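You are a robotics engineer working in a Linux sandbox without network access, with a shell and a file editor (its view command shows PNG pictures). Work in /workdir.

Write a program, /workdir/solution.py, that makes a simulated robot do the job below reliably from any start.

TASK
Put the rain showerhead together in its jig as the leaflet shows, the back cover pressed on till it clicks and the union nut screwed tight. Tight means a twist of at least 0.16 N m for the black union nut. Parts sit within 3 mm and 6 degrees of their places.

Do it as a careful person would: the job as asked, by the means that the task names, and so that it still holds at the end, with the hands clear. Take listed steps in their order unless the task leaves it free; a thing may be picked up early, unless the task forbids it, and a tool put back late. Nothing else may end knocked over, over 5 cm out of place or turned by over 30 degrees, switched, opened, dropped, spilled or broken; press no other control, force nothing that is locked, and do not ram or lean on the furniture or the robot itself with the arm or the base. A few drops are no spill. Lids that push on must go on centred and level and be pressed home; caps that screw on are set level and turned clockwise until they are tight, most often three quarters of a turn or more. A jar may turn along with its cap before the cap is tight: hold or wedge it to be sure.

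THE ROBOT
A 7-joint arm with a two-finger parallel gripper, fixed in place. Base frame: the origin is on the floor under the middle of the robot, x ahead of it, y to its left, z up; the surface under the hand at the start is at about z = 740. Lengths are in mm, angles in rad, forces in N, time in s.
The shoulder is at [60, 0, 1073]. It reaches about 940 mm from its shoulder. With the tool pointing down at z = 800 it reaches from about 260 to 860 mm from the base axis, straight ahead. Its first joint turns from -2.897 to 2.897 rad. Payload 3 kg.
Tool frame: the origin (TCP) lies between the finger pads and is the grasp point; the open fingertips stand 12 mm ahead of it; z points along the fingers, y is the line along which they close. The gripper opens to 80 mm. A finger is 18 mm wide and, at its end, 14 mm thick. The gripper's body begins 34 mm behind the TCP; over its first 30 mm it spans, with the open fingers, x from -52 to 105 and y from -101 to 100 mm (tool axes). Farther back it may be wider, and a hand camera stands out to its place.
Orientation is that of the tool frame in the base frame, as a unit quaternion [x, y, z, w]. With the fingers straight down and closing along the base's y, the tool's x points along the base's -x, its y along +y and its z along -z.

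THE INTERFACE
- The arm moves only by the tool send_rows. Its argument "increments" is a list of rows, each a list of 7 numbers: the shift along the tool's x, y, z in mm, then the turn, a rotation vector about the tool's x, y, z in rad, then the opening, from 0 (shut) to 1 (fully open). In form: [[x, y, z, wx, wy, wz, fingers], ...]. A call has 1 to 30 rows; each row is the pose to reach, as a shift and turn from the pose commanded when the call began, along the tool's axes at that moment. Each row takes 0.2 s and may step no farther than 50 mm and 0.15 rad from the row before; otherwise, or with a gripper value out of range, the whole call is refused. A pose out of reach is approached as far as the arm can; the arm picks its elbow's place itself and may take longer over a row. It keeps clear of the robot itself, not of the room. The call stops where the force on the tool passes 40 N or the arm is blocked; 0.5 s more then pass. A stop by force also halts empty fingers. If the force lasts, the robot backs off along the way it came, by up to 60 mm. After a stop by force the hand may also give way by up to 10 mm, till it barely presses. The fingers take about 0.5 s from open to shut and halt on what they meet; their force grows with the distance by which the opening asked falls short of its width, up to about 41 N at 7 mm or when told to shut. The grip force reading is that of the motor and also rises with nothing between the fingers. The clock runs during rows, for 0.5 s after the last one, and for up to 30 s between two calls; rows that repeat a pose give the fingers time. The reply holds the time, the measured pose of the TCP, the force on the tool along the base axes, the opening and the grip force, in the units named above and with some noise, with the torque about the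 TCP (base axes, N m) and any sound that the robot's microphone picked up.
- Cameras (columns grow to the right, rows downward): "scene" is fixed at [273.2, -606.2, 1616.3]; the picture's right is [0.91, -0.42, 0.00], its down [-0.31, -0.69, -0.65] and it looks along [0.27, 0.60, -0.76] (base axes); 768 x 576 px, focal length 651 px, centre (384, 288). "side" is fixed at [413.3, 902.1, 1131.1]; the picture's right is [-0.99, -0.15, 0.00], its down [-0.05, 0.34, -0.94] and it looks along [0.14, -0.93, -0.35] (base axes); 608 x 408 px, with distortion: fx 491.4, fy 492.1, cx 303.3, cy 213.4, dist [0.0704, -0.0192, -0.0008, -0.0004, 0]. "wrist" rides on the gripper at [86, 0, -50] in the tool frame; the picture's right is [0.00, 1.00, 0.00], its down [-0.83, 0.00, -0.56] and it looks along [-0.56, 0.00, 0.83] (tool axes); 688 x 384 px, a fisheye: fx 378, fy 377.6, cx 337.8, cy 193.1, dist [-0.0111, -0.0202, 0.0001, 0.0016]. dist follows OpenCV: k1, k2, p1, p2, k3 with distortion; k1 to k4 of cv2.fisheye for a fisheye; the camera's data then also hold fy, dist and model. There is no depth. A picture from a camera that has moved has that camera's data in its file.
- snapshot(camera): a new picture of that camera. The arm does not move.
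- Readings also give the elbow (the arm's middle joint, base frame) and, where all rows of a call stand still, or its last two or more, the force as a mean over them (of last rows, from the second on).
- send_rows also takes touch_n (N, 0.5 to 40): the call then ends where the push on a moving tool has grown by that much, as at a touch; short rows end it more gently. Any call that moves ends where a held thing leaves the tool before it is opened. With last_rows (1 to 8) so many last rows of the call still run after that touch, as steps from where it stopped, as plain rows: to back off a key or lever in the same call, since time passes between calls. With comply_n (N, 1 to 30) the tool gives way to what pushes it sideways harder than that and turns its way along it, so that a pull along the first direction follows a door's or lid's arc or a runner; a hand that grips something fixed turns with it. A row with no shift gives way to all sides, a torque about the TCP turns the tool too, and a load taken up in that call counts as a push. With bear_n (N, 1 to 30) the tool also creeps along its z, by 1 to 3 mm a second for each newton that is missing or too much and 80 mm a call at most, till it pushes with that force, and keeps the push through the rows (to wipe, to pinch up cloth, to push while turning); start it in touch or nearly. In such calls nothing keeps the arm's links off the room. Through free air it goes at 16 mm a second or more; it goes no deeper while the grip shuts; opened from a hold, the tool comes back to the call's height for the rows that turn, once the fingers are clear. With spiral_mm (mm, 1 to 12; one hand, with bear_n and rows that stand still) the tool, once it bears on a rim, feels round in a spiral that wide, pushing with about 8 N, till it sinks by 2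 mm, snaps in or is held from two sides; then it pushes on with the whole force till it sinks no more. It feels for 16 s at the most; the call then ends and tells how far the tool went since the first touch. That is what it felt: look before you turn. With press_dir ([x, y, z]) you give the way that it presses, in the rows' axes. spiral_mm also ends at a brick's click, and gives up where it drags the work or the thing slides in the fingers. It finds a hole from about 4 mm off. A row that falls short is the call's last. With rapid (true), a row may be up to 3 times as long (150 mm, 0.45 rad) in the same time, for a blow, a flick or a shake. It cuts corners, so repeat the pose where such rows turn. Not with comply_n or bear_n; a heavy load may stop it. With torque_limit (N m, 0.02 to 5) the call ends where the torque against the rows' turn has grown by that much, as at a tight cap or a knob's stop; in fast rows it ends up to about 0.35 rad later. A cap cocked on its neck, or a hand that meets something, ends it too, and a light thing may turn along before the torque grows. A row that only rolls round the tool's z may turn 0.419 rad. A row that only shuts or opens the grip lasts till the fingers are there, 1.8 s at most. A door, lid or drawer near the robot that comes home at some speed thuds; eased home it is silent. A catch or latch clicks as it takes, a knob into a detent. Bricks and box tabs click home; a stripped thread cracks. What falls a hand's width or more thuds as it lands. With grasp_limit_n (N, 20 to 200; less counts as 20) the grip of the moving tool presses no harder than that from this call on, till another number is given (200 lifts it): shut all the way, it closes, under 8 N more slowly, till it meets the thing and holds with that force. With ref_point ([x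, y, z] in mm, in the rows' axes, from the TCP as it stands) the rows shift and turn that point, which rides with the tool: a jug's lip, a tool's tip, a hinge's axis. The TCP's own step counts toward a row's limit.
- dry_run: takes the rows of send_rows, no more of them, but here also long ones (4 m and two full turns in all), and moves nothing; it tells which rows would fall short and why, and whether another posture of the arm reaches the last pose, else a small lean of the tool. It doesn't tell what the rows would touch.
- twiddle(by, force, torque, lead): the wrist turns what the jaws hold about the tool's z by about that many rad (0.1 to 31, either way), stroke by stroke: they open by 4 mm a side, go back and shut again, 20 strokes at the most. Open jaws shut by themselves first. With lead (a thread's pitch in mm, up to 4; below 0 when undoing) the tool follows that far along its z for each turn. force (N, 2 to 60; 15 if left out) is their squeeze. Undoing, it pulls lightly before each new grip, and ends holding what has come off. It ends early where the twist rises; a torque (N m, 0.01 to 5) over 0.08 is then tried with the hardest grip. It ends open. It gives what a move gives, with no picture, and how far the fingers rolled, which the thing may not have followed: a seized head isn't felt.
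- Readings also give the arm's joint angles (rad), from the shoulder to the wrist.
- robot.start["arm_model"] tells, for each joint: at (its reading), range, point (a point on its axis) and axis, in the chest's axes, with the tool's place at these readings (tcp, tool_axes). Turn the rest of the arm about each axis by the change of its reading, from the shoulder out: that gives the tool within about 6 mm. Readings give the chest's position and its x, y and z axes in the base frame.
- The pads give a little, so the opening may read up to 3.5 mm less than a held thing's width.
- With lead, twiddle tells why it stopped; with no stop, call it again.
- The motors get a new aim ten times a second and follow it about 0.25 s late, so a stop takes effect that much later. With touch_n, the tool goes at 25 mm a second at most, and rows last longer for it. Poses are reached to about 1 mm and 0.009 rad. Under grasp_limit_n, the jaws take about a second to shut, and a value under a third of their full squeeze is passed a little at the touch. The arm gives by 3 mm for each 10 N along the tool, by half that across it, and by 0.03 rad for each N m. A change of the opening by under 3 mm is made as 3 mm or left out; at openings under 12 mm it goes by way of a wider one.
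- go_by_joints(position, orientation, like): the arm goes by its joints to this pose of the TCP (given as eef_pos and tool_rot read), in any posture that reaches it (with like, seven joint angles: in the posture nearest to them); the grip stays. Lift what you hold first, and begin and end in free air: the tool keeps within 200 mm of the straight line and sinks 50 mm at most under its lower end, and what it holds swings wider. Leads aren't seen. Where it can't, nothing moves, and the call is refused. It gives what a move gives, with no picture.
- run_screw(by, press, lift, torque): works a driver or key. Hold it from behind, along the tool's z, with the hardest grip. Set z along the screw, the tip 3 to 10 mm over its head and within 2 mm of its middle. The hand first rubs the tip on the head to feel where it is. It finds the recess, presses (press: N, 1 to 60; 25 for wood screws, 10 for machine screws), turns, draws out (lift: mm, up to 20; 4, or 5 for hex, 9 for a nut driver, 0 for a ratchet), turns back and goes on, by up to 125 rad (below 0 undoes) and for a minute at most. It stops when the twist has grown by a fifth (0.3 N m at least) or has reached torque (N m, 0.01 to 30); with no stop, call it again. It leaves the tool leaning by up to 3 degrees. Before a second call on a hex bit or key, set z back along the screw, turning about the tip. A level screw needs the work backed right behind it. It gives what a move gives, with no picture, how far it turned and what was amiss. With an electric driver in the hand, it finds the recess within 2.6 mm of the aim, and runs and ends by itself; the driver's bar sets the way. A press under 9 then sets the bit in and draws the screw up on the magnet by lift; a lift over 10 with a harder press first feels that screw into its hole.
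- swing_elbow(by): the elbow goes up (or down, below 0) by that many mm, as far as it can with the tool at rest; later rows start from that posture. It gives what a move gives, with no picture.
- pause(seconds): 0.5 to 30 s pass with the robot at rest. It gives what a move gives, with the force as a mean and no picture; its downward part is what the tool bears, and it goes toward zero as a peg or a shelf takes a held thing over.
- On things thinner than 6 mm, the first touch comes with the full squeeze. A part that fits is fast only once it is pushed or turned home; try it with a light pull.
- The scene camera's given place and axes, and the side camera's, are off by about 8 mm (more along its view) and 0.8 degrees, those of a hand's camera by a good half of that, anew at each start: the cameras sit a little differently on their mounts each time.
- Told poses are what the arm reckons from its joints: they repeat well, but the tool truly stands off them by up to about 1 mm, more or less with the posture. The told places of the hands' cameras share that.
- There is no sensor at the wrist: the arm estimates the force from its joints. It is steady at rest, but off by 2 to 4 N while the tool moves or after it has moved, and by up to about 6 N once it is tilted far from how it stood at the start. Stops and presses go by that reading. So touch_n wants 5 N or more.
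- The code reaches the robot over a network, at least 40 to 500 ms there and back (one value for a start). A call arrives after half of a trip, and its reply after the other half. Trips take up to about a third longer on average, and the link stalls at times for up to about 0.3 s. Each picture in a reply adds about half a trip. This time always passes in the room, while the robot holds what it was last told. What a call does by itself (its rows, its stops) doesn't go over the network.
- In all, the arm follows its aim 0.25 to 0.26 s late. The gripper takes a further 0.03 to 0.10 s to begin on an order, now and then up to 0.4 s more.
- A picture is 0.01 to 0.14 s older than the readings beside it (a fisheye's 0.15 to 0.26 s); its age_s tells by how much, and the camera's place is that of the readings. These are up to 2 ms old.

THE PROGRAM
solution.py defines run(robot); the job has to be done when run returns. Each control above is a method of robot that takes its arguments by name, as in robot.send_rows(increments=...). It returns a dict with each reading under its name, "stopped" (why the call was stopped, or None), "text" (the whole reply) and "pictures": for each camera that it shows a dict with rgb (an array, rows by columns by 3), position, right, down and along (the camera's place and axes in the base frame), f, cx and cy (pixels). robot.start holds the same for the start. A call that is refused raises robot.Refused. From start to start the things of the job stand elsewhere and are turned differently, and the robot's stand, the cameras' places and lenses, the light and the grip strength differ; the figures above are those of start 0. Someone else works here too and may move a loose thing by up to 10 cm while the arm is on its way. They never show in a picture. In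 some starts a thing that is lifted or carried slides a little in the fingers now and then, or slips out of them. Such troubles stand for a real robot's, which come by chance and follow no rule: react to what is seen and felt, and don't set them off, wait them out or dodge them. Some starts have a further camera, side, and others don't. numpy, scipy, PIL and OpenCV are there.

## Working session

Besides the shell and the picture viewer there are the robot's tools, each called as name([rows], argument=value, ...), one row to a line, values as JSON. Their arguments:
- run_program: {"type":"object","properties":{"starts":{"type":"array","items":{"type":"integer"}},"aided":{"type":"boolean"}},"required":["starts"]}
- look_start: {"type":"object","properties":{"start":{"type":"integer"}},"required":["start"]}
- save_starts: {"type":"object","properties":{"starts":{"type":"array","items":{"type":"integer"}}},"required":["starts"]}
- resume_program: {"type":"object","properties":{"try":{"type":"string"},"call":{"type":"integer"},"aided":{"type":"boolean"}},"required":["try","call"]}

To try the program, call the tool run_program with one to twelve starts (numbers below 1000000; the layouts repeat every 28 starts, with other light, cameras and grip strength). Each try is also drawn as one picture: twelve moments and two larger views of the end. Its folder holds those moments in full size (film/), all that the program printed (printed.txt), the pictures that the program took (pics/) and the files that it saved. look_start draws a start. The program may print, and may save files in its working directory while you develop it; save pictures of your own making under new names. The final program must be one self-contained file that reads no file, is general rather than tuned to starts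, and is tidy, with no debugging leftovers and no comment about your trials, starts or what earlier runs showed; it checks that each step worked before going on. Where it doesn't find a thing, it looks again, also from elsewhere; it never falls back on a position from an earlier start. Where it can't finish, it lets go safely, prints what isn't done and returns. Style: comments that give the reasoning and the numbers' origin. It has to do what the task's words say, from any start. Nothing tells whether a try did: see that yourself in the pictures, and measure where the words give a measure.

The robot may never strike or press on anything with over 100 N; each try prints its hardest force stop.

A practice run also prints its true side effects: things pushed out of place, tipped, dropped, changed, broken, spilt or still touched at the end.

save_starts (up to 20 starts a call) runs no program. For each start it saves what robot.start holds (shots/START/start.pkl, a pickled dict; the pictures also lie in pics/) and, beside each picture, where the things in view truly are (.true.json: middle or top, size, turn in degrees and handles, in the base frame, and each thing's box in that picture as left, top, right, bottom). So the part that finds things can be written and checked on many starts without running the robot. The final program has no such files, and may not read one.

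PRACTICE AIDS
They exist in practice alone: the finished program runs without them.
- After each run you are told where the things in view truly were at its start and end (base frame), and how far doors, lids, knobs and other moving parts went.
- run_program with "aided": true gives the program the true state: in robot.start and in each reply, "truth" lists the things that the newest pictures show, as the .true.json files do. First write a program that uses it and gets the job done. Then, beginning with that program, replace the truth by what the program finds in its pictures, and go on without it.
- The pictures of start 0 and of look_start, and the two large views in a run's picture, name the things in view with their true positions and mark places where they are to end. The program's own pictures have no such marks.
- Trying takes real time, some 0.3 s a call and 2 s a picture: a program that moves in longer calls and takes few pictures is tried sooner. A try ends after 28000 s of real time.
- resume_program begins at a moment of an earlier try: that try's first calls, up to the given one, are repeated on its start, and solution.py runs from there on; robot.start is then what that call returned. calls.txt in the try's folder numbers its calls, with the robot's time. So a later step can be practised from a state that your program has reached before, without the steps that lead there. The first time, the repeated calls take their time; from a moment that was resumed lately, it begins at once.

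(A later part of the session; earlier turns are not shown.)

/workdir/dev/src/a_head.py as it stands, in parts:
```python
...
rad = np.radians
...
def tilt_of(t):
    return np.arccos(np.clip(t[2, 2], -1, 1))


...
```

```bash
cd /workdir/dev; cat src/e_arm.py src/f_plan.py
```

```text
# ---------------------------------------------------------------- the arm

SHOULDER = np.array([60.0, 0.0, 1073.0])
DOWNWARD = np.diag([-1.0, 1.0, -1.0, 1.0])


def hand(at=(0, 0, 0), yaw=0.0, lean=0.0, roll=0.0):
    """Tool pose with the fingers down and the camera looking towards `yaw`.

    `lean` swings the fingertips forward, the way the camera looks; `roll` swings them sideways."""
    return upright(*at, yaw) @ pose(turn=(0, -lean, 0)) @ pose(turn=(roll, 0, 0)) @ DOWNWARD


STRAIGHT_DOWN = -34                 # the lean, in degrees, at which the wrist camera looks straight down


def looking_at(point, distance, yaw, lean=0.0):
    """Tool pose that has a point on the wrist camera's axis."""
    return hand(point, yaw, lean) @ pose(-apply(CAMERA, (0, 0, distance)))


def bearing(point):
    return np.arctan2(point[1], point[0])


def swing_and_twist(tool):
    """The rotation vector that takes straight down to the tool's z, and its yaw against its bearing from the base."""
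    axis = np.cross((0, 0, -1), tool[:3, 2])
    swing = axis * np.arccos(np.clip(-tool[2, 2], -1, 1)) / (np.linalg.norm(axis) + 1e-12)
    yaw = yaw_of(pose(turn=-swing) @ tool @ DOWNWARD)
    return swing, wrap(yaw - bearing(tool[:2, 3]) - np.mean(TWIST)) + np.mean(TWIST)


TWIST = (-1.75, 3.3)                # the last joint's range in these terms, less 0.33 rad at either end


def spare_reach(tool):
    """How far the wrist is inside the arm's reach: it lies 207 mm behind the TCP and 88 mm beside the forearm's end,
    which comes 719 mm from the shoulder."""
    d = apply(tool, (0, 0, -207)) - SHOULDER
    span = np.hypot(d[2], np.hypot(d[0], d[1]) - 88)
    return min(719 - span, span - 230)


def between(start, end, step=40.0):
    """Poses from `start` (left out) to `end`, one row apart, on a line that keeps off the robot's own base."""
    (swing, twist), (end_swing, end_twist) = swing_and_twist(start), swing_and_twist(end)
    inner = min(340, np.hypot(*start[:2, 3]), np.hypot(*end[:2, 3]))

    def at(f):
        place = start[:3, 3] + f * (end[:3, 3] - start[:3, 3])
        place[:2] *= max(1, inner / np.hypot(*place[:2]))
        yaw = bearing(place) + twist + f * (end_twist - twist)
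        return pose(place, swing + f * (end_swing - swing)) @ hand(yaw=yaw)

    count = max(1, int(np.ceil(np.linalg.norm(end[:3, 3] - start[:3, 3]) / step)))
    while True:
        poses = [at(f) for f in np.linspace(0, 1, count + 1)]
        steps = np.array([six(inv(a) @ b) for a, b in zip(poses, poses[1:])])
        if np.linalg.norm(steps[:, :3], axis=1).max() < 45 and np.linalg.norm(steps[:, 3:], axis=1).max() < 0.13:
            return poses[1:]
        count += 1 + count // 8


class Setback(Exception):
    """A step went wrong in a way that looking again and trying anew may mend."""


class Stuck(Exception):
    """The job cannot go on."""


class Arm:
    def __init__(self, robot):
        self.robot = robot
        self.reading = robot.start
        self.opening = min(80.0, robot.start["grip_width"])      # as last asked
        self.heard = ""
        self.mount = np.eye(4)
        self.bias = np.zeros(3)     # the tool's place as the camera's data tell it, less its own reading
        self.seats = np.zeros((0, 6))       # equations for the camera's told seat, three from each picture

    @property
    def tool(self):
        return pose(self.reading["eef_pos"] + self.bias, Rotation.from_quat(self.reading["tool_rot"]).as_rotvec())

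    @property
    def width(self):
        return self.reading["grip_width"]

    def send(self, rows, **options):
        """Runs rows of shift and turn; says whether they ran to their end."""
        rows = [[*map(float, row), self.opening / 80] for row in rows]
        try:
            self.reading = self.robot.send_rows(increments=rows, **options)
        except self.robot.Refused as refusal:
            raise Setback(f"a move was refused ({refusal})") from refusal
        self.heard += str(self.reading.get("heard", ""))
        return not self.reading["stopped"] and "out of reach" not in self.reading["text"]

    def follow(self, poses, **options):
        """Goes through poses; says whether it got to the last.

        Rows count from the measured pose, so that small errors never add up. Twenty to a call
        keep the turn within a call under half a revolution."""
        for first in range(0, len(poses), 20):
            back = inv(self.tool)
            if not self.send([six(back @ p) for p in poses[first:first + 20]], **options):
                return False
        return True

    def move(self, *targets, step=40.0):
        """Goes through free air by way of the given poses."""
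        # The arm lags and would cut the corners, so it rests for a row at each.
        poses = [p for a, b in zip((self.tool, *targets), targets) for p in between(a, b, step) + [b]]
        if not self.follow(poses):
            raise Setback(f"the arm did not get through ({self.reading['stopped'] or 'out of reach'})")

    def unwind(self):
        """Sweeps close to the shoulder twist the upper arm bit by bit; this takes the twist out. Only for high poses."""
        if abs(self.reading["joint angles"][2]) > 0.4:
            b = bearing(self.tool[:2, 3])
            self.move(hand((520 * np.cos(b), 520 * np.sin(b), 1100), b))
            with contextlib.suppress(self.robot.Refused):       # the job can go on with the twist, too
                self.reading = self.robot.go_by_joints(position=[*map(float, self.reading["eef_pos"])],
                                                       orientation=[*map(float, self.reading["tool_rot"])],
                                                       like=[float(b), 0, 0, 2, 0, 1.2, 0])

    def settle(self, target, within=0.5):
        """The joints stick and slip by most of a millimetre: corrects until the tool stands right sideways."""
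        for attempt in range(6):
            miss = six(inv(self.tool) @ target)
            shift = target[:3, 3] - self.tool[:3, 3]
            if np.hypot(*shift[:2]) < within + 0.1 * attempt and abs(shift[2]) < 1 and np.abs(miss[3:]).max() < 0.007:
                return
            # A full correction of a small miss tends to overshoot.
            self.move(target if np.linalg.norm(shift) > 3 else nudged(self.tool, 0.7 * miss))

    def lower(self, distance, touch=7.0):
        """Feels straight down in rows of 2 mm; says whether it touched."""
        return not self.follow(between(self.tool, raised(self.tool, -distance), 2.0), touch_n=touch)

    def sink_to(self, target, aim, slack):
        """Lowers a part from `aim` mm over its place into it; says whether it got within `slack` of the bottom."""
        self.settle(raised(target, aim + 2.5))
        zero = np.array(self.reading["ft_force"])
        self.lower(aim + 4.5)
        # A part that stands on a rim mostly slips in under a steady push; else the tool feels round for the hole.
        for rows, feeling in ((10, {}), (2, {"spiral_mm": 4})):
            if self.tool[2, 3] - target[2, 3] > slack:
                self.send([np.zeros(6)] * rows, bear_n=6, press_dir=[*map(float, -self.tool[2, :3])], **feeling)
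        sunk = self.tool[2, 3] - target[2, 3] < slack
        # A push to the side that is left would drag the work along when the hand rises.
        for _ in range(4):
            push = (self.reading["ft_force"] - zero) * (1, 1, 0)
            if np.linalg.norm(push) > 4.5:
                self.send([np.r_[push / 5 @ self.tool[:3, :3], 0, 0, 0]] * 2)
        return sunk

    def press(self, enough):
        """Pushes straight down, 3 N more at a time, until two steps after enough() or the arm's own limit; then lets up.

        Pushing down, the arm also pushes outward with a third of the force, so each step takes that back.
        It gives by about 2 N per mm downward and 4 N per mm sideways."""
        zero, gone, further = np.array(self.reading["ft_force"]), np.zeros(3), 2
        while further and gone[2] > -26:
            further -= enough()
            step = np.r_[(self.reading["ft_force"] - zero)[:2] / 4, -1.5] - 0.4 * upright(0, 0, 0, bearing(self.tool[:2, 3]))[:3, 0]
            gone += step
            if not self.send([np.r_[step @ self.tool[:3, :3], 0, 0, 0]] * 3):
                gone[:] = 0         # after a stop by force the arm has let up by itself
                break
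        back = -gone @ self.tool[:3, :3]
        self.send([np.r_[back * f, 0, 0, 0] for f in np.linspace(0.2, 1, 5)])

    def grip(self, opening, **options):
        self.opening = float(np.clip(opening, 0, 80))
        self.send([np.zeros(6)] * 2, **options)

    def look(self):
        """A picture from the wrist camera.

        Its told place differs from the nominal one by a shift that turns with the tool, of some mm at most,
        and by a level one of about 1 mm that does not. Pictures in different turns tell the two apart."""
        reply = self.robot.snapshot(camera="wrist")
        self.heard += str(reply.get("heard", ""))
        picture, turn = reply["pictures"]["wrist"], self.tool[:3, :3]
        shift = np.subtract(picture["position"], self.reading["eef_pos"]) - turn @ CAMERA[:3, 3]
        self.seats = np.vstack([self.seats, np.c_[turn, np.eye(3, 2), shift]])
        seat = pose(np.linalg.lstsq(self.seats[:, :5], self.seats[:, 5], rcond=0.1)[0][:3]) @ CAMERA
        view = View(picture, self.mount, self.width, seat)
        self.bias = view.tool[:3, 3] - self.reading["eef_pos"]
        return view


# ---------------------------------------------------------------- room for the hand

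def lattice(xs, ys, zs):
    """Points at most 9 mm apart on the faces of a box."""
    axes = [np.linspace(a, b, 1 + int(np.ceil((b - a) / 9))) for a, b in (xs, ys, zs)]
    points = np.stack(np.meshgrid(*axes), -1).reshape(-1, 3)
    return points[((points == points.min(0)) | (points == points.max(0))).any(1)]


# The hand behind the fingers (tool frame): its body, the wrist camera on its bracket, and a box at the rear.
BODY = np.vstack([lattice((-22, 22), (-101, 101), (-34, -34)), lattice((-32, 32), (-101, 101), (-60, -60)),
                  lattice((-32, 32), (-101, 101), (-100, -100)), lattice((76, 112), (-18, 18), (-84, -50)),
                  lattice((32, 76), (-18, 18), (-66, -66)), lattice((-55, -32), (-36, 36), (-84, -48))])


def finger_points(opening):
    y = opening / 2
    one = np.vstack([lattice((-9, 9), (y, y + 14.5), (-12, 12)), lattice((-10, 10), (y + 32, y + 32), (-26, -26))])
    return np.vstack([one, one * (1, -1, 1)])


class Room:
    """Convex obstacles, given as (solids, pose) pairs."""

    def __init__(self, things):
        solids = [apply(where, corners) for group, where in things for corners in group]
        self.solids = [(faces_of(s), s.min(0) - 30, s.max(0) + 30) for s in solids]

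    def clearance(self, points):
        """The least distance of the points from the obstacles, up to 30 mm; below 0 inside one."""
        least = 30.0
        for faces, low, high in self.solids:
            near = points[((points > low) & (points < high)).all(1)]
            if len(near):
                least = min(least, (near @ faces[:, :3].T + faces[:, 3]).max(1).min())
        return least


def grip_at(kind, along, turn=0, lean=0, roll=0):
    """Tool pose in a part's frame (mm and degrees), with the lowest corner of the pads at the height of the tips."""
    tool = hand((along, 0, 0), rad(turn), rad(lean), rad(roll))
    return raised(tool, kind.tips - apply(tool, block((12, 9, kind.width / 2 + 3)))[:, 2].min())


def grips(kind):
    """Ways to hold a part, as (cost, tool pose in the part's frame), the plainest first.

    Leaning gains reach. Rolling also takes the hand's long body away from the leaflet, but only a strip's
    rib is thin enough to turn into such a grip. The cover's neck is round, so the hand may turn about it."""
    rolls = (0, 5, -5, 10, -10, 14, -14) if kind in (GREY, BLUE) else (0,)
    turns = (0, 15, -15, 30, -30, 45) if kind is COVER else (0, 180) if kind.ways == 1 else (0,)
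    leans = (0, 6, -6, 12, -12, 18, -18, 24, -24, 30, -30, -36)
    found = [(abs(lean) / 10 + abs(roll) / 3 + abs(wrap(turn, 180)) / 60 + 0.3 * rank, grip_at(kind, along, turn, lean, roll))
             for lean, roll, turn, (rank, along) in itertools.product(leans, rolls, turns, enumerate(kind.alongs))]
    return sorted(found, key=lambda f: f[0])


def tipping_grip(kind):
    """The grip that stands a tipped part up. With more lean, the back of the hand would meet the table."""
    return grip_at(kind, kind.alongs[0] + 7, lean=-47)


def squared(grasp, kind):
    """The grip once the fingers have centred the part between them and turned it square to their pads."""
    across = grasp[:3, 1] * (1, 1, 0) if kind.ways > 2 else np.array([0, np.sign(grasp[1, 1]), 0])
    across = across / np.linalg.norm(across)
    tips = apply(grasp, (0, 0, 9))
    grasp = pose(tips, np.cross(grasp[:3, 1], across)) @ pose(-tips) @ grasp
    return pose(-across * (grasp[:3, 3] @ across)) @ grasp


def strain(tool):
    """What a pose costs the arm: very much if it is out of reach, no end if the last joint would be at its stop."""
    twist, spare = swing_and_twist(tool)[1], spare_reach(tool)
    # A steep lean uses up some of that joint's range, and one with the fingers outward stretches the wrist straight.
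    low, high = (-0.8, 2.1) if tilt_of(tool @ DOWNWARD) > rad(42) else TWIST
    if not low < twist < high:
        return np.inf
    return ramp(spare, 20, 6) + 0.1 * abs(twist - 0.4) + (100 - spare) * (spare < 6)


def crowding(clearance):
    """What it costs to come near something: nothing from 12 mm on, and steeply more under 3 mm."""
    return 2 * ramp(clearance, 12, 3) + 3 * max(0, 3 - clearance)


def likeness(tool, other):
    """1 for the same tool pose, 0 for one that is 20 mm or 20 degrees away."""
    d = six(inv(other) @ tool)
    return ramp(np.linalg.norm(d[:3]), 20, 0) * ramp(np.linalg.norm(d[3:]), rad(20), 0)


def alike(kind, where):
    return [where @ upright(0, 0, 0, 2 * np.pi * k / kind.ways) for k in range(kind.ways)]


def coincide(one, other, kind):
    """Whether two poses are the same place for a kind of part."""
    return np.hypot(*(one - other)[:2, 3]) < 14 and (kind.ways > 4 or abs(wrap(yaw_of(one) - yaw_of(other), np.pi)) < 0.2)
```

```bash
cd /workdir/dev; cat src/g_job.py
```

```text
# ---------------------------------------------------------------- what stands where

@dataclass(eq=False)
class Part:
    name: str
    proper: Kind
    seat: tuple                     # x, y, z and yaw of its place in the plate's frame
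    aim: float                      # it may first meet something this far over where it is let go
    slack: float                    # if it stops less than this far over that height, it has gone in
    kind: Kind = None               # the proper kind, or a tipped one after a fall
    where: np.ndarray = None        # None while it is lost
    trail: tuple = ()               # poses near which it was lost
    tried: tuple = ()               # tool poses in which the hand has gone for it
    seated: np.ndarray = None       # its measured pose in the plate's frame, once it is in

    def __post_init__(self):
        self.kind = self.proper

    def lose(self, *trail):
        self.where = self.seated = None
        self.trail = [upright(*t[:2, 3], TABLE, yaw_of(t)) for t in trail]


SURVEYS = ((1070, 0), (1000, 14), (1000, -14))      # height, and degrees to the side


class Bench:
    """Knows what stands on the table, moves the hand clear of it, and looks for what is missing."""

    def __init__(self, robot):
        self.robot, self.arm = robot, Arm(robot)
        self.plate = self.leaflet = None
        self.held = self.grasp = None       # the part in the hand, and the tool's pose in its frame
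        self.upset = False                  # whether the last step broke off
        self.places = []                    # where parts lay at first: there is table for certain
        # The leaflet's order: grey, blue, blue, grey side by side, the spreader across them, the cover,
        # and then the small parts into and onto its neck.
        self.strips = [Part(f"{'grey' if kind is GREY else 'blue'} strip {n + 1}", kind, (0, y, 4, 0), 6, 2.2)
                       for n, (kind, y) in enumerate(zip((GREY, BLUE, BLUE, GREY), POCKETS))]
        self.spreader = Part("spreader", SPREADER, (0, 0, 19, np.pi / 2), 10, 2.5)
        self.cover = Part("back cover", COVER, (0, 0, 11.5, 0), 5, 2.2)
        self.limiter = Part("flow limiter", LIMITER, (0, 0, 36, 0), 5, 1.3)
        self.washer = Part("strainer washer", WASHER, (0, 0, 48, 0), 4, 1.3)
        self.ball = Part("ball joint", BALL, (0, 0, 58, 0), 7, 2)
        self.nut = Part("union nut", NUT, (0, 0, 61, 0), 17, 2.5)
        self.parts = [*self.strips, self.spreader, self.cover, self.limiter, self.washer, self.ball, self.nut]

    def things(self, *without, jig=True):
        """(solids, pose) of all that is known to stand on the table."""
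        found = [(p.kind.shape.solids, p.where if p.seated is None else self.plate @ p.seated)
                 for p in self.parts if p.where is not None and p is not self.held and p not in without]
        if self.leaflet is not None:
            found.append(([LEAFLET_STAND], self.leaflet))
        return found + [(JIG, self.plate)] * (jig and self.plate is not None)

    def load(self):
        """Points on the hand and on what it holds, in the tool frame."""
        points = [BODY, finger_points(self.arm.opening)]
        if self.held:
            shape = self.held.kind.shape
            points.append(apply(inv(self.grasp), np.vstack([*shape.solids, shape.points[::4]])))
        return np.vstack(points)

    def travel(self, target):
        """Goes to a pose with the hand and its load 15 mm clear of everything.

        A load rises only where it must, so that it has not far to fall."""
        start, room, points = self.arm.tool, Room(self.things()), self.load()
        path, heights = [start, *between(start, target, 15)], []
        # The arm reaches farthest at about z = 900, where its wrist is level with the shoulder.
        z = start[2, 3] if self.held else np.median([start[2, 3], target[2, 3], 900])
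        for p in path:
            swept = apply(raised(p, -p[2, 3]), points)
            while z < 1050 and min(room.clearance(swept + (0, 0, z)), swept[:, 2].min() + z - TABLE) < 15:
                z += 5
            heights.append(z)
        # The arm lags, so each height is reached two steps early.
        heights = np.r_[heights[2:], z, z] if self.held else np.full(len(path), z)
        corners = [0, *(1 + np.flatnonzero(np.diff(heights, 2))), len(path) - 1]
        self.arm.move(*(raised(path[i], heights[i] - path[i][2, 3]) for i in corners), target, step=25 if self.held else 40)

    def look_from(self, tool):
        self.travel(tool)
        return self.arm.look()

    def look_at(self, point, distance, lean, yaw=None):
        """Looks at a point from whichever side suits the arm; with a `yaw`, along that line if it can."""
        room, ahead = Room(self.things()), bearing(point)

        def cost(tool):
            aside = 0 if yaw is None else abs(wrap(yaw_of(tool @ DOWNWARD) - yaw, np.pi))
            return strain(tool) + 3 * crowding(room.clearance(apply(tool, BODY)) - 10) + aside
        self.arm.opening = 80
        return self.look_from(min((looking_at(point, distance, ahead + rad(turn), rad(lean + more))
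                                   for more in (0, 15) for turn in range(-90, 181, 30)), key=cost))

    # ------------------------------------------------------------ the first look round

    def jig_views(self):
        """Pictures in which to look for the jig: from the fixed cameras, then from the hand where it stands."""
        for camera in ("scene", "side"):
            if camera in self.robot.start["pictures"]:
                yield View(self.robot.snapshot(camera=camera)["pictures"][camera])
        here = self.arm.tool[:3, 3]
        for turn in (0, -60, 60):
            self.arm.move(hand((*here[:2], 1080), bearing(here) + rad(turn)))
            yield self.arm.look()

    def find_plate(self):
        """Finds the face plate, and from six sides how the wrist camera truly sits."""
        self.arm.grip(80)
        for view in self.jig_views():
            for score, jig in jig_spots(view, (250, 0), 700)[:1]:
                if score > 0.3 and self.measure_plate(jig[:3, 3] + (0, 0, 14)):
                    return
        raise Setback("the jig was not found")

    def measure_plate(self, centre):
        views, sightings = [], []
        # Turns show the camera's offset from the tool's axis, leans its height.
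        for turn, lean, distance in ((0, -25, 290), (-80, 0, 230), (0, 0, 230), (80, 0, 230), (165, 0, 230), (165, -30, 230)):
            self.arm.move(looking_at(centre, distance, bearing(centre) + rad(turn), rad(lean)))
            view = self.arm.look()
            sighting = plate_in(view, centre)
            if sighting is not None:
                views.append(view)
                sightings.append(sighting)
                centre = sightings[0][:3, 3]
        if len(views) < 4:
            return False
        mount, plate, miss = calibrate(views, sightings)
        if miss > 2.5:
            return False
        self.arm.mount, self.plate = mount, upright(*plate[:3, 3], yaw_of(plate))
        return True

    def survey(self, height, shift):
        """Six overlapping pictures of the table on both sides of the jig."""
        views = []
        self.arm.opening = 80
        for radius, turn, lean in ((640, 0, -5), (640, 32, -5), (420, 45, -15), (420, 0, -15), (420, -45, -15), (640, -32, -5)):
            b = bearing(self.plate[:2, 3]) + rad(turn + shift)
            views.append(self.look_from(hand((radius * np.cos(b), radius * np.sin(b), height), b, rad(lean))))
        self.arm.unwind()
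        return views

    def find_leaflet(self, views):
        behind = 1.3 * self.plate[:2, 3]
        found = [(score, view, where) for view in views for score, where in leaflet_spots(view, behind, bearing(behind))[:1]]
        found.sort(key=lambda f: -f[0])
        fits = [fit(view, LEAFLET, where, (4, 20, 1, 0, 0.5, 1.5), *[v for v in views if v is not view])
                for score, view, where in found[:3] if score > 0.5]
        if fits:
            self.leaflet = max(fits, key=lambda f: f[1])[0]

    def table_spots(self, kind, views):
        """(score, view, pose) of the places on the free table that look like a kind of part, the best first."""
        views = [view.past(self.things()) for view in views]
        return sorted(((score, view, where) for view in views for score, where in
                       part_spots(view, kind, apply(view.told, (0, 0, view.eye[2] - TABLE)), 400)[:4]), key=lambda f: -f[0])

    def find(self, part, views):
        """Looks for a part that stands on the table as it should."""
        kind, best = part.kind, 0.35
        for score, view, guess in self.table_spots(kind, views)[:14]:
            if score < best:
                break
            spread = (3, 3, 0.5, 0, 0, 2 * (kind.ways <= 4))
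            where, support = fit(view, kind.shape, guess, spread)
            # From afar a grey strip's holes are too small to see, so it is told by not being the spreader.
            if kind is GREY and fit(view, SPREADER.shape, guess, spread)[1] > 0.7:
                continue
            score *= (1 + support) / 2 if kind is GREY else support
            if score > best and (kind is not SPREADER or support > 0.7):
                where = where if support > 0.6 else guess
                best, part.where = score, upright(*where[:2, 3], TABLE, yaw_of(where))

    def find_all(self):
        """Surveys until every loose part is found. The plainest go first, and are then not taken for others."""
        order = (COVER, BLUE, SPREADER, GREY, NUT, LIMITER, WASHER, BALL)
        for height, shift in SURVEYS:
            missing = sorted((p for p in self.parts if p.where is None), key=lambda p: order.index(p.proper))
            if missing or self.leaflet is None:
                views = self.survey(height, shift)
                if self.leaflet is None:
                    self.find_leaflet(views)
                for part in missing:
                    self.find(part, views)
        self.places = [p.where[:2, 3] for p in self.parts if p.where is not None]

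    # ------------------------------------------------------------ a part that has fallen or been moved

    def track_down(self, part):
        """Finds a lost part, however it lies: first round where it was lost, then all over the table."""
        if part.trail and self.look_round(part, part.trail[-1]):
            return
        for height, shift in SURVEYS:
            if any(self.look_round(part, clue) for clue in self.clues(part, self.survey(height, shift))):
                return
        raise Stuck(f"the {part.name} was not found")

    def look_round(self, part, where):
        view = self.look_at(where[:3, 3], 320, STRAIGHT_DOWN)
        return any(self.examine(part, clue) for clue in self.clues(part, [view]))

    def clues(self, part, views):
        """The three likeliest places of a lost part. Large ones fall near their trail; small ones may be on the cover."""
        kind = part.proper
        found = [(score, where) for score, _, where in self.table_spots(kind, views)]
        for view in views:
            if kind not in TIPPED:
                clear = view.past(self.things())
                fits = [fit(clear, kind.shape, raised(where, 15), (6, 6, 4, 0, 0, 5)) for where in part.trail]
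                found += [(support, raised(where, TABLE - where[2, 3])) for where, support in fits]
            elif self.cover.seated is not None:
                found += cover_spots(view, kind, self.plate)
        taken = [p.where for p in self.parts if p.where is not None and (p.seated is None or p.proper is kind)]
        clues = []
        for score, where in sorted(found, key=lambda f: -f[0]):
            if score > 0.25 and not any(coincide(where, other, kind) for other in clues + taken):
                clues.append(where)
        return clues[:3]

    def examine(self, part, clue):
        """Looks at a place from above and from the side, and fits the part to it in every way that it may lie."""
        proper, (x, y, z), yaw = part.proper, clue[:3, 3], yaw_of(clue)
        views = [self.look_at((x, y, z + 10), 200, lean, yaw + np.pi / 2).past(self.things()) for lean in (STRAIGHT_DOWN, 5)]
        if proper in TIPPED:
            side, head = TIPPED[proper]
            tries = [(kind, upright(x, y, z), (5, 5, 2, 0, 0, 0)) for kind in (proper, head)]
            tries += [(side, upright(x, y, z, rad(turn)), (10, 6, 0.5, 0, 0, 8)) for turn in range(0, 360, 24)]
        else:
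            tries = [(proper, upright(x, y, TABLE, yaw), (4, 4, 1, 1, 0.3, 3))]
            tries += [(proper, upright(x, y, TABLE + up, yaw) @ pose(turn=(rad(roll), 0, 0)), (4, 4, 4, 7, 5, 3))
                      for up in (6, 15, 24, 33) for roll in ((0,) if proper is COVER else (0, -20, 20))]
        fits = [(*fit(views[0], kind.shape, guess, spread, views[1]), kind) for kind, guess, spread in tries]
        # A pose that lies mostly hidden in something else fits well on too few edges.
        fits = [(where, support * ramp(views[0].sees(apply(where, kind.shape.points)).mean(), 0.3, 0.6), kind)
                for where, support, kind in fits]
        where, support, kind = max(fits, key=lambda f: f[1] + 0.04 * (f is fits[0]))
        if support < 0.55 * kind.distinct:
            return False
        if kind.ways > 4 and proper in (LIMITER, WASHER):       # the washer is alike on both faces
            kind = TIPPED[proper][1] if proper is LIMITER and not shows_dots(views[0], where) else proper
        rests = abs(where[2, 3] - z) < 3 and tilt_of(where) < rad(1.5)
        part.kind, part.where = kind, upright(*where[:2, 3], z, yaw_of(where)) if rests else where
        return True

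    def follow_up(self, part, view, doubt):
        """Measures a loose part anew in a close picture, to within about `doubt` mm; says whether it is there."""
        kind = part.kind
        spread = (doubt, doubt, 0.4, 0, 0, 0.7 * doubt * (kind.ways <= 4))
        where, support = fit(view.past(self.things(part)), kind.shape, part.where, spread)
        # A long part that was shifted along itself still bears out half of its edges; chrome shows few from afar.
        if support > (0.6 if kind.ways == 2 else 0.3 if doubt > 2 else 0.45) * kind.distinct:
            part.where = where
            return True
        part.lose(part.where)
        return False

    def measure_head(self, view):
        """The plate lies loose in its jig, so it is measured anew by whatever shows on it."""
        if self.cover.seated is not None:
            shape, offset, others = COVER.shape, self.cover.seated, self.things(*self.parts[:8], jig=False)
        else:
            marks = [m for s in self.strips for m in (
                pocket_dots(s.seat[1]) if s.seated is None else [moved(s.seated, m) for m in s.kind.shape.marks])]
            shape, offset, others = Shape(marks=marks), np.eye(4), self.things(*self.strips, jig=False)
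< truncated lines 271-373 >
...       """Brings the open hand over a part, wherever it is by now; returns the tool pose that grips it."""
        for attempt in range(7):
            if part.where is None:
                self.track_down(part)
            part.where, grasp = self.plan(part)
            part.tried += (part.where @ grasp,)
            slides = part.kind.ways == 2 and part.where[2, 3] < TABLE + 3 and attempt < 5
            if spare_reach(part.where @ grasp) < 6:
                if not slides:
                    raise Stuck(f"the {part.name} is out of reach")
                self.slide_clear(part, grasp)
            elif self.close_in(part, grasp):
                if not slides or self.room_for(part)(part.where @ grasp) > 2:
                    return part.where @ grasp
                self.slide_clear(part, grasp)
        raise Setback(f"the {part.name} does not stay in place")

    def take(self, part):
        arm, tool = self.arm, self.approach(part)
        arm.settle(raised(tool, 14), 0.6)
        if arm.lower(arm.tool[2, 3] - tool[2, 3]):
            if arm.tool[2, 3] > tool[2, 3] + 2.5:
                part.lose(part.where)
                raise Setback(f"the hand met something on the way down to the {part.name}")
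            arm.move(raised(arm.tool, 0.8))
        arm.grip(part.kind.pinch)
        self.held, self.grasp = part, squared(inv(part.where) @ arm.tool, part.kind)
        if not self.holding:
            raise Setback(f"the {part.name} is not in the hand")

    @property
    def holding(self):
        # The fingers reach the pinch even if they are empty; then the motor reads no force.
        return abs(self.arm.width - self.held.kind.width) < 6 and self.arm.reading["grip_force"] > 0.5

    def check_grip(self, view):
        """Measures how the part sits in the hand; it may have slid."""
        part, kind = self.held, self.held.kind
        shape = kind.shape
        # Rubber narrows in the grip: a strip by 3.5 percent, the washer as far as the fingers go.
        if kind in (GREY, BLUE, WASHER):
            shape = shape.narrowed((self.arm.width + 0.25) / kind.width if kind is WASHER else 0.965)
        spread = np.array((0.5, 0.3, 0.3, 0.3, 0.7, 0) if kind.ways > 4 else (1.5, 1.5 if kind is COVER else 0.5, 0.5, 2, 1, 1))
        guess = view.tool @ inv(self.grasp)
        # It may sit as it was taken, have slid down, or have slid any way; the bolder guesses have to fit better.
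        guesses = ((0, guess, spread), (0.06, raised(guess, -3), spread + (0, 0, 2.5, 0, 0, 0)),
                   (0.15, guess, spread + (3, 0, 3, 3 * (kind.ways == 2), 5, 0)))
        _, where, support = max(((doubt, *fit(view, shape, *g)) for doubt, *g in guesses), key=lambda f: f[2] - f[0])
        if support < 0.45 or not self.holding:
            raise Setback(f"the {part.name} does not show where it should in the hand")
        self.grasp = inv(where) @ view.tool

    def set_down(self, part):
        """Puts the part on a free place of the table; one that is in the tipping grip is turned top up on the way.

        The part's x points across the line from the base, where the wrist leans freely both ways."""
        arm, room, points = self.arm, Room(self.things()), self.load()
        lean = tilt_of(self.grasp @ DOWNWARD)
        options = []
        for place in self.places:
            flat = upright(*place, TABLE, bearing(place) + np.pi / 2)
            for angle in (92, 87, 82, 77, 72) if part.kind is not part.proper and lean > rad(42) else (0,):
                tool = flat @ pose(turn=(0, -rad(angle), 0)) @ self.grasp
                tool = raised(tool, TABLE - apply(tool, points)[:, 2].min())
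                near = np.vstack([apply(tool, points), apply(flat @ tipping_grip(part.kind), BODY)])
                options.append((strain(tool) + crowding(room.clearance(near) - 15) - angle / 30
                                + 3 * crowding(apply(tool, BODY)[:, 2].min() - TABLE + 7), tool))
        tool = min(options, key=lambda o: o[0])[1]
        self.travel(raised(tool, 16))
        arm.lower(19)
        self.let_go(10)
        part.lose(tool @ inv(self.grasp))

    def let_go(self, wider):
        arm, part = self.arm, self.held
        arm.grip(part.kind.width + wider)
        part.where, self.held = arm.tool @ inv(self.grasp), None
        arm.move(raised(arm.tool, 8), raised(arm.tool, 60))

    # ------------------------------------------------------------ putting it in

    def put(self, part):
        arm = self.arm
        turn = self.best_goal(part, self.grasp)[1]
        for attempt in range(3):
            tool = raised(self.let_go_at(part) @ turn @ self.grasp, 54 if part is self.nut else 28)
            if attempt:
                arm.move(raised(arm.tool, tool[2, 3] - arm.tool[2, 3]))
            else:
                self.travel(tool)
            view = arm.look()
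            self.check_grip(view)
            if part is not self.cover:      # the cover hides the plate
                self.measure_head(view)
            tool = self.let_go_at(part) @ turn @ self.grasp
            if part is self.nut:            # its eye has to pass over the stem, which may lean
                tool = pose((*(apply(self.plate @ self.ball.seated, (0, 0, 44)) - self.plate[:3, 3])[:2], 0)) @ tool
            if arm.sink_to(tool, part.aim, part.slack):
                break
        else:
            raise Setback(f"the {part.name} does not go in")
        if part in self.strips:
            # The fingers open by way of 17 mm. So that they strike nothing, the tips first rise
            # over the pocket's wall, or over the plate's rim beside a grey strip.
            rise = self.plate[2, 3] + (RIM if part.kind is GREY else WALL) + 1.2 - apply(arm.tool, block((12.5, 9, 16)))[:, 2].min()
            if rise > 0.4:
                arm.settle(raised(arm.tool, rise), 1)
        self.let_go(3.5 if part in self.strips else 8)

    def feel(self, level, opening, touch=7):
        """Feels down the head's axis; returns how far over a level of the plate the fingertips touch."""
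        arm = self.arm
        top = apply(self.plate, (0, 0, level + 12.6))
        over = raised(hand(top, swing_and_twist(arm.tool)[1] + bearing(top)), 14)
        arm.move(over)
        arm.grip(opening)
        arm.lower(13.5 + touch / 2, touch)      # the arm gives by 0.5 mm per N
        height = arm.tool[2, 3] - top[2]
        arm.move(over)
        return height

    def inspect_neck(self, part):
        """Looks whether the limiter or the washer lies in the neck, and pats it in if it has stuck in the mouth."""
        point = apply(self.plate, (0, 0, part.seat[2] + 10))
        view = self.look_from(looking_at(point, 150, bearing(point) + swing_and_twist(self.arm.tool)[1], rad(-30)))
        self.measure_head(view)
        # The limiter's tint is 0.3 and the washer's -0.8; half of it will do.
        shows = tint_in_neck(view, self.plate, part.seat[2] + 11) / (0.3 if part is self.limiter else -0.8) > 0.5
        if not shows or all(self.feel(NECK_TOP, 0, touch) > 2 for touch in (7, 14, 21)):
            return False
        part.kind, part.where, part.seated = part.proper, self.plate @ upright(*part.seat), upright(*part.seat)
        return True

    def inspect(self, part, near):
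        """Looks whether the part sits in its place, turned about as `near`; if in doubt, from a second side too."""
        if part in (self.limiter, self.washer):
            return self.inspect_neck(part)
        kind = part.proper
        seat = min(alike(kind, self.plate @ upright(*part.seat)), key=lambda w: abs(wrap(yaw_of(w) - yaw_of(near))))
        offset, point = inv(self.plate) @ seat, apply(self.plate, (0, 0, part.seat[2] + 10))
        twist = swing_and_twist(self.arm.tool)[1]
        for turn in (twist, twist + np.copysign(1.6, 0.8 - twist)):
            view = self.look_from(looking_at(point, 190, bearing(point) + turn))
            self.measure_head(view.past([(kind.shape.solids, self.plate @ offset)]))
            where, support = fit(view, kind.shape, self.plate @ offset, (1, 1, 0.5, 1, 1, kind.ways <= 4))
            found = inv(self.plate) @ where
            # The nut is black on black and shows fewer edges.
            if support > (0.3 if part is self.nut else 0.45) and np.linalg.norm((found - offset)[:3, 3]) < 2.5:
                part.kind, part.where = kind, where
                part.seated = found if part is self.ball else upright(*found[:2, 3], part.seat[2], yaw_of(found))
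                return True
        return False

    def install(self, part):
        if part.where is None and part.trail:
            # What slipped right over its place may have fallen into it.
            last, seat = part.trail[-1], self.plate @ upright(*part.seat)
            if np.hypot(*(last - seat)[:2, 3]) < 12 and self.inspect(part, last):
                return
        self.take(part)
        # A part on its head takes two quarter turns, and each may take a move to a better place first.
        for _ in range(6):
            if part.kind is not part.proper:
                self.set_down(part)
                self.take(part)
        if part.kind is not part.proper:
            raise Setback(f"the {part.name} does not stand up")
        self.put(part)
        if not self.inspect(part, part.where):
            part.lose(part.where)
            raise Setback(f"the {part.name} does not sit in its place")

    @property
    def clicked(self):
        """The cover clicks as it takes, and pops if it springs off again."""
        return self.arm.heard.rfind("snap") > self.arm.heard.rfind("pop")

    def press_cover(self):
        """Presses on the neck with shut fingers until the cover clicks.

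        The push has to be central, straight and kept up past the click: with one side down only, the cover springs off again."""
        arm = self.arm
        if self.cover.seated is None or self.clicked:
            return
        top = apply(self.plate @ self.cover.seated, (0, 0, 54 if self.ball.seated is None else 92))
        tool = hand(top + (0, 0, 12), bearing(top))
        arm.opening = 0
        self.travel(raised(tool, 12))
        arm.settle(raised(tool, 5), 0.6)
        arm.lower(9)
        arm.press(lambda: self.clicked)
        arm.move(raised(arm.tool, 30))
        if not self.clicked:
            raise Setback("the back cover did not click")

    def turn_nut(self, height, angles, limit):
        """Takes a fresh grip on the nut, `height` mm over its tight place, and turns it clockwise through the angles.

        Returns how far it turned, and whether the twist stopped it."""
        arm = self.arm
        tool = hand(apply(self.plate, (0, 0, NUT_TOP + max(height, 0) - 7)), bearing(self.plate[:2, 3]) + TWIST[1])
        arm.grip(54)
        arm.move(raised(tool, arm.tool[2, 3] - tool[2, 3]))
        arm.settle(tool)
        arm.grip(0)
        if abs(arm.width - NUT.width) > 4:
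            raise Setback("the union nut is not in the hand")
        free = arm.follow([tool @ pose((0, 0, LEAD * a), (0, 0, a)) for a in angles], torque_limit=limit)
        turned, stopped = TWIST[1] - swing_and_twist(arm.tool)[1], not free and "torque" in str(arm.reading["stopped"])
        arm.grip(54)
        return turned, stopped

    def tighten_nut(self):
        """Turns the nut in strokes as long as the last joint allows, till it resists twice running and is down.

        The twist reading is off by up to 0.15 N m and its noise can end a stroke, so a stop counts only
        if a short, slow stroke then meets 0.55 N m: well over the 0.16 N m asked for, and harmless to the thread."""
        axis = apply(self.plate, (0, 0, NUT_TOP + 40))
        self.arm.opening = 54
        self.travel(hand(axis, bearing(axis) + TWIST[1]))
        height = self.nut.seat[2] + 28 - NUT_TOP
        for _ in range(10):
            turned, stopped = self.turn_nut(height, np.arange(0.1, TWIST[1] - TWIST[0], 0.1), 0.35)
            height -= LEAD * turned
            if stopped and self.turn_nut(height, np.linspace(0.03, 0.6, 20), 0.55)[1]:
                height = self.feel(NUT_TOP, 27)         # with a finger on either side of the stem
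                if height < 2:
                    self.tight = True
                    return
        raise Setback("the union nut does not get tight")

    # ------------------------------------------------------------ the whole

    def recover(self):
        """After a setback: notes where a part fell or puts it down, and takes the hand clear."""
        arm, part = self.arm, self.held
        if part and not self.holding:
            # It is missed up to a second after it fell, so the last 150 mm of its way count.
            self.held = None
            part.lose(*(tool @ inv(self.grasp) for tool in between(part.where @ self.grasp, arm.tool, 10)[-15:]))
        if not self.held:
            arm.grip(max(arm.opening, arm.width + 6))
        if arm.tool[2, 3] < 900:
            arm.follow(between(arm.tool, raised(arm.tool, 20 if self.held else 50)))
        if self.held:
            self.set_down(part)

    def attempt(self, step, *parts):
        """Runs a step, and again after each setback, up to six times."""
        for _ in range(6):
            try:
                if self.upset:
                    self.recover()
                self.upset = False
                return step(*parts)
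            except Setback as setback:
                self.upset = True
                print(f"Setback: {setback}.")
        raise Stuck("the same step failed six times")

    def assemble(self):
        # The leaflet leaves the order of the strips free. The far ones go first, while nothing else is in their way.
        strips = sorted(self.strips, key=lambda s: 0 if s.where is None else -np.hypot(*s.where[:2, 3]))
        for part in strips + self.parts[4:]:
            if part.seated is None:
                self.attempt(self.install, part)
            self.attempt(self.press_cover)
        self.attempt(self.tighten_nut)
        self.attempt(self.press_cover)

    def withdraw(self):
        """Leaves nothing in the hand and the hand well over the work, as far as the arm still follows."""
        with contextlib.suppress(Setback):
            if self.upset or self.held:
                self.recover()
        with contextlib.suppress(Setback):
            self.arm.move(raised(self.arm.tool, max(0, 960 - self.arm.tool[2, 3])))

    def undone(self):
        return [f"{part.name} in place" for part in self.parts if part.seated is None] \
            + ["back cover clicked"] * (not self.clicked) + ["union nut tight"] * (not self.tight)


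def run(robot):
    job = Job(robot)
    try:
        job.attempt(job.find_plate)
        job.attempt(job.find_all)
        job.assemble()
    except Stuck as reason:
        print(f"Stopping: {reason}.")
    job.withdraw()
    print(f"Not done: {', '.join(job.undone())}." if job.undone() else "The showerhead is together and its nut is tight.")
```

```bash
cd /workdir/dev; sed -n 266,378p src/g_job.py; cat build.sh; cat wrap.py; cat rep.py
```

```text
            shape, offset, others = COVER.shape, self.cover.seated, self.things(*self.parts[:8], jig=False)
        else:
            marks = [m for s in self.strips for m in (
                pocket_dots(s.seat[1]) if s.seated is None else [moved(s.seated, m) for m in s.kind.shape.marks])]
            shape, offset, others = Shape(marks=marks), np.eye(4), self.things(*self.strips, jig=False)
        if self.held:
            others = others + [(self.held.kind.shape.solids, view.tool @ inv(self.grasp))]
        where, support = fit(view.past(others), shape, self.plate @ offset, (0.8, 0.8, 0.1, 0.03, 0.03, 0.4))
        if support > 0.5:
            plate = where @ inv(offset)
            self.plate = upright(*plate[:2, 3], self.plate[2, 3], yaw_of(plate))


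# ---------------------------------------------------------------- the job

LEAD = 2.0 / (2 * np.pi)    # mm per rad of the nut's thread
NUT_TOP = 81.0              # over the plate's foot, once it is tight


class Job(Bench):
    """Puts the parts in one after the other, and mends what goes wrong."""

    tight = False           # whether the nut is

    # ------------------------------------------------------------ choosing a grip

    def room_for(self, part):
        """A function that tells how much room a tool pose leaves the hand and its fingers, opened for the part."""
        everything, others = Room(self.things()), Room(self.things(part))
        fingers = finger_points(part.kind.opening)

        def room(tool):
            body = apply(tool, BODY)
            return min(everything.clearance(body), body[:, 2].min() - TABLE, others.clearance(apply(tool, fingers)))
        return room

    def plan(self, part):
        """The cheapest grip that suits both where the part lies and where it goes; one that has failed costs more.

        Returns the part's pose, turned as the grip needs it, and the tool's pose in that frame."""
        kind, room = part.kind, self.room_for(part)
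        options = grips(kind)
        if kind is not part.proper:
            options.insert(0, (-3, tipping_grip(kind)))
        best = np.inf, None, None
        for cost, grasp in options:
            if cost >= best[0]:
                break
            if kind is part.proper:
                cost += self.best_goal(part, grasp)[0]
            for where in alike(kind, part.where):
                tool = where @ grasp
                if cost + strain(tool) < best[0]:
                    total = cost + strain(tool) + crowding(room(tool)) + 2 * sum(likeness(tool, t) for t in part.tried)
                    best = min(best, (total, where, grasp), key=lambda b: b[0])
        return best[1:]

    def best_goal(self, part, grasp):
        """Of the turns in which the part may sit, the one that suits the arm with this grip: (cost, turn)."""
        room, seat = Room(self.things(part)), self.let_go_at(part)
        options = sorted(((strain(goal @ grasp), goal) for goal in alike(part.kind, seat)), key=lambda o: o[0])[:4]
        cost, goal = min(((cost + crowding(room.clearance(apply(goal @ grasp, BODY))), goal) for cost, goal in options),
                         key=lambda o: o[0])
        return cost, inv(seat) @ goal

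    def let_go_at(self, part):
        """The limiter and the washer are let go in the neck's mouth, since the fingers do not fit into it."""
        if part in (self.limiter, self.washer):
            return self.plate @ upright(0, 0, NECK_TOP + 0.7 - part.kind.tips)
        return self.plate @ upright(*part.seat)

    # ------------------------------------------------------------ taking a part

    def slide_clear(self, part, grasp):
        """Slides a long part under the shut fingertips to where this grip has room and is within reach."""
        arm, room, others = self.arm, self.room_for(part), Room(self.things(part))
        outline, tool = apply(part.where, part.kind.shape.points), part.where @ grasp
        ways = [pose(apply(part.where @ upright(0, 0, 0, a), (d, 0, 0)) - part.where[:3, 3])
                for d in (12, 24, 40) for a in rad(np.arange(0, 360, 30))]
        way = max(ways, key=lambda w: min(room(w @ tool), spare_reach(w @ tool) - 8, others.clearance(apply(w, outline)) + 3, 10))
        top = (*part.where[:2, 3], outline[:, 2].max() + 12)
        tools = [hand(top, yaw_of(part.where) + k * np.pi / 2, rad(lean)) for lean in (0, 15, -15, 30, -30) for k in range(4)]
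        tool = min(tools, key=lambda t: strain(t) + strain(way @ t) + tilt_of(t @ DOWNWARD)
                   + crowding(min(others.clearance(apply(p, BODY)) for p in (t, way @ t))))
        arm.opening = 0
        self.travel(raised(tool, 12))
        arm.lower(18)
        tool = raised(arm.tool, -1.5)       # about 4 N
        arm.follow([tool, *between(tool, way @ tool, 3)])
        arm.move(raised(arm.tool, 40))
        part.where = way @ part.where

    def close_in(self, part, grasp):
        """One look from well above the part and one from close by; says whether it lies as the grip was planned."""
        self.arm.opening = part.kind.opening
        # The first look is from back along the fingers, so that a leaning hand sees the whole part too.
        for back, up, doubt in ((95, 0, 3), (0, 35, 2)):
            before = part.where
            tool = raised(before @ grasp @ pose((0, 0, -back)), up)
            if spare_reach(tool) > 3 and not self.follow_up(part, self.look_from(tool), doubt):
                return False
            change = six(inv(before) @ part.where)
            if np.linalg.norm(change[:3]) > 8 or abs(change[5]) > rad(8):
                return False
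        return True

    def approach(self, part):
        """Brings the open hand over a part, wherever it is by now; returns the tool pose that grips it."""
        for attempt in range(7):
            if part.where is None:
                self.track_down(part)
            part.where, grasp = self.plan(part)
            part.tried += (part.where @ grasp,)
#!/bin/bash
# build.sh [extra files]: dev build with call log;  build.sh final: plain build
cd /workdir
if [ "$1" = final ]; then cat dev/src/*.py > solution.py; else cat dev/src/*.py "$@" dev/wrap.py > solution.py; fi
python -m pyflakes solution.py 2>/dev/null; python -c "import ast;ast.parse(open('solution.py').read())"; wc -l solution.py


# ======== development only: records every call so that a try can be replayed offline
import pickle as _pk, time as _t, traceback as _tb, sys as _sys
_DEV = None
def _note(*a):
    print(*a, file=_DEV, flush=True)
def _d6(t):
    s = six(t); return '[' + ' '.join(f'{v:.1f}' for v in np.r_[s[:3], np.degrees(s[3:])]) + ']'
class _Log:
    def __init__(s, robot):
        s.r = robot; s.start = robot.start; s.Refused = robot.Refused; s.n = 0; s.truth = []
        s.f = None if getattr(robot, 'replay', False) is True else open('log.pkl', 'wb')
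        s.put('start', {}, robot.start)
    def put(s, name, kw, r):
        if r.get('truth') and name != 'send_rows': s.truth = r['truth']
        if s.f is None: return
        r2 = dict(r)
        if r.get('pictures'):
            r2['pictures'] = {c: {k: v for k, v in p.items() if k != 'rgb'} for c, p in r['pictures'].items()}
        _pk.dump((name, kw, r2), s.f); s.f.flush()
    def __getattr__(s, name):
        def call(**kw):
            r = getattr(s.r, name)(**kw); s.n += 1; s.put(name, kw, r)
            if name == 'send_rows':
                f = _sys._getframe(2); who = []
                while f and len(who) < 4:
                    if f.f_code.co_name not in ('follow', 'w', '<listcomp>'): who.append(f.f_code.co_name)
                    f = f.f_back
                opt = {k: v for k, v in kw.items() if k != 'increments'}
                _note(f"   {s.n} t={r['time']:.0f} {'<'.join(who[:3])} n={len(kw['increments'])} {opt or ''} p={r['eef_pos']} F={r['ft_force']} Mz={r['moment'][2]} w={r['grip_width']}/{r['grip_force']}",
                      r.get('heard', ''), ('STOP ' + r['stopped'][:90]) if r['stopped'] else '', 'OUT OF REACH' * ('out of reach' in r['text']))
            return r
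        return call
_fit = fit
_FITS = []; _SUP = []
def fit(view, shape, guess, spread, *more):
    w, s = _fit(view, shape, guess, spread, *more)
    who = _sys._getframe(1).f_code.co_name
    if who == '<genexpr>' and _sys._getframe(2).f_code.co_name == 'check_grip': who = 'check_grip'
    _SUP.append(round(float(s), 2)); _FITS.append((LOG.n, who, view, shape, guess, w, s))
    if getattr(LOG.r, 'replay', False) is not True: del _FITS[:]
    if who not in ('<genexpr>', '<listcomp>', 'find', 'plate_in', 'examine', 'clues', 'find_leaflet'):
        t = ''
        if LOG.truth and who != 'measure_head':
            c = apply(w, (0, 0, max(q[:, 2].max() for q in shape.solids) / 2)) if shape.solids else w[:3, 3]
            b = min(LOG.truth, key=lambda u: np.linalg.norm(u['centre'] - c))
            t = f"est {c.round(1).tolist()} true {b['name'].split()[0]} {b['centre']} {b['yaw']} {b['tilt']} {b['foot_top_z']}"
        _note(f'  {LOG.n} FIT {who} s={s:.2f} d={_d6(inv(guess) @ w)} {t}')
    return w, s
def _wrap(name):
    f = getattr(Job, name)
    def w(self, *a, **k):
        _note(f'{LOG.n} {name}', *[p.name for p in a if isinstance(p, Part)])
        if LOG.f is not None:
            st = dict(plate=self.plate, leaflet=self.leaflet, grasp=self.grasp, held=self.held and self.held.name,
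                      arm={k: v for k, v in vars(self.arm).items() if k in ('mount', 'bias', 'opening', 'heard', 'seats')},
                      parts={p.name: {k: v for k, v in vars(p).items() if k in ('where', 'seated', 'seat', 'trail')} for p in self.parts}, places=self.places,
                      kinds={p.name: 0 if p.kind is p.proper else 1 + TIPPED[p.proper].index(p.kind) for p in self.parts})
            with open('states.pkl', 'ab') as sf: _pk.dump((LOG.n, name, st), sf)
        if name == 'examine': del _SUP[:]
        try: r = f(self, *a, **k)
        except Setback as e:
            _note(f'{LOG.n} SETBACK in {name}: {e}'); raise
        if name == 'plan': _note('   plan: part', _d6(r[0]), 'grasp', _d6(r[1] @ DOWNWARD), 'twist %.2f reach %.0f' % (swing_and_twist(r[0] @ r[1])[1], spare_reach(r[0] @ r[1])))
        if name == 'examine':
            p = a[0]; b = [u for u in LOG.truth if p.name.split()[0] in u['name']]
            _note('   ->', r, r and (_d6(p.where), 'proper' if p.kind is p.proper else ('side', 'head')[TIPPED[p.proper].index(p.kind)]), [(u['centre'], u['yaw'], u['tilt']) for u in b], 'best', sorted(_SUP)[::-1][:4])
        if name == 'clues': _note('   ->', [_d6(c) for c in r])
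        if name == 'feel': _note('   ->', round(r, 1))
        if name == 'inspect' and a[0].seated is not None: _note('   seated', _d6(a[0].seated))
        if name == 'find_plate': _note('   mount', _d6(self.arm.mount), 'plate', _d6(self.plate))
        return r
    setattr(Job, name, w)
for _n in ('find_plate', 'find_all', 'plan', 'take', 'put', 'inspect', 'tighten_nut', 'recover', 'slide_clear', 'set_down', 'track_down', 'examine', 'clues', 'feel'):
    if hasattr(Job, _n): _wrap(_n)
def restore(robot, run, call):
    job = Job(robot); best = first = None
    with open(f'/workdir/runs/{run}/states.pkl', 'rb') as sf:
        try:
            while 1:
                n, name, st = _pk.load(sf)
                if n <= call: best = st
                if name == 'take' and first is None: first = st
        except EOFError: pass
    job.plate, job.leaflet, job.grasp = best['plate'], best['leaflet'], best['grasp']
    vars(job.arm).update(best['arm'])
    for p in job.parts:
        vars(p).update(best['parts'][p.name])
        if p.name == best['held']: job.held = p
        if best.get('kinds', {}).get(p.name): p.kind = TIPPED[p.proper][best['kinds'][p.name] - 1]
    job.places = best.get('places') or [u['where'][:2, 3] for u in first['parts'].values() if u['where'] is not None]
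    return job
_run = run
def run(robot):
    global LOG, _DEV
    _DEV = open('dev.txt', 'w')
    LOG = _Log(robot)
    try: _run(LOG)
    except Exception:
        _note(_tb.format_exc()); print(_tb.format_exc().splitlines()[-1])
_tint = tint_in_neck
def tint_in_neck(*a):
    t = _tint(*a); _note(f'  {LOG.n} TINT {t:.2f}'); return t
import sys,glob,re,pickle,numpy as np
for d in sorted(sum((glob.glob(f'/workdir/runs/{a}*') for a in sys.argv[1:]),[])):
    L=[];f=open(d+'/log.pkl','rb')
    try:
        while 1: L.append(pickle.load(f))
    except EOFError: pass
    T=open(d+'/dev.txt').read().splitlines()
    R=[r for n,k,r in L if 'ft_force' in r]
    F=[(round(float(np.linalg.norm(r['ft_force']))),i) for i,(n,k,r) in enumerate(L) if 'ft_force' in r and not any(l.startswith(f'   {i} t=') and 'press<' in l for l in T)]
    P=[round(r['ft_force'][2]) for n,k,r in L if 'snap' in str(r.get('heard',''))]
    low={}; top={}
    for l in T:
        m=re.search(r'(\d+) FIT check_grip s=([\d.]+)',l)
        if m: top[m[1]]=max(top.get(m[1],0),float(m[2]))
    for l in T:
        m=re.search(r'(\d+) FIT (\w+) s=([\d.]+)',l)
        if m and m[2]=='check_grip' and float(m[3])<top[m[1]]: continue
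        if m and float(m[3])>0 and float(m[3])<low.get(m[2],(2,))[0]: low[m[2]]=(float(m[3]),int(m[1]),(re.search(r'true (\w+)',l) or [0,''])[1])
    ev=[l.strip()[:70] for l in T if re.match(r'\d+ (SETBACK|slide_clear|set_down|track_down|examine|recover)',l) or 'OUT OF REACH' in l or 'Error' in l]
    sp=[int(l.split()[0]) for l in T if 'spiral_mm' in l]
    nh=[T[j] for i,l in enumerate(T) if l.endswith(' feel') for j in range(i,min(i+7,len(T))) if T[j].startswith('   ->')]
    tq=[i for i,(n,k,r) in enumerate(L) if 'torque_limit' in k and r['stopped']]
    mz=[(i,int(re.search(r'row (\d+)',L[i][2]['stopped'])[1])) for i in tq]
    print(d.split('/')[-1],'F',max(F),'click',P,'spirals',sp,'nut',[x.split()[-1] for x in nh],mz,'j3 %.2f'%max(abs(r['joint angles'][2]) for r in R),'heard',[(i,r['heard']) for i,(n,k,r) in enumerate(L) if r.get('heard') and r['heard']!='snap'],'gbj',sum(n=='go_by_joints' for n,k,r in L))
    print('    low',' '.join(f'{k[:6]}:{v[0]}@{v[1]}{v[2]}' for k,v in low.items()))
    if ev: print('    ','; '.join(ev))
```

```bash
cd /workdir/dev; python - <<'E'
s=open('src/g_job.py').read()
a="""            # The nut is black on black and shows fewer edges.
            if support > (0.3 if part is self.nut else 0.45) and np.linalg.norm((found - offset)[:3, 3]) < 2.5:
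"""
b="""            # The nut is black on black and shows fewer edges. A long part with one end up on a wall tilts by over 2 degrees.
            level = kind.ways > 4 or tilt_of(found) < rad(2)
            if support > (0.3 if part is self.nut else 0.5) and level and np.linalg.norm((found - offset)[:3, 3]) < 2.5:
"""
assert a in s
open('src/g_job.py','w').write(s.replace(a,b))
E
./build.sh
```

```text
1625 solution.py
```

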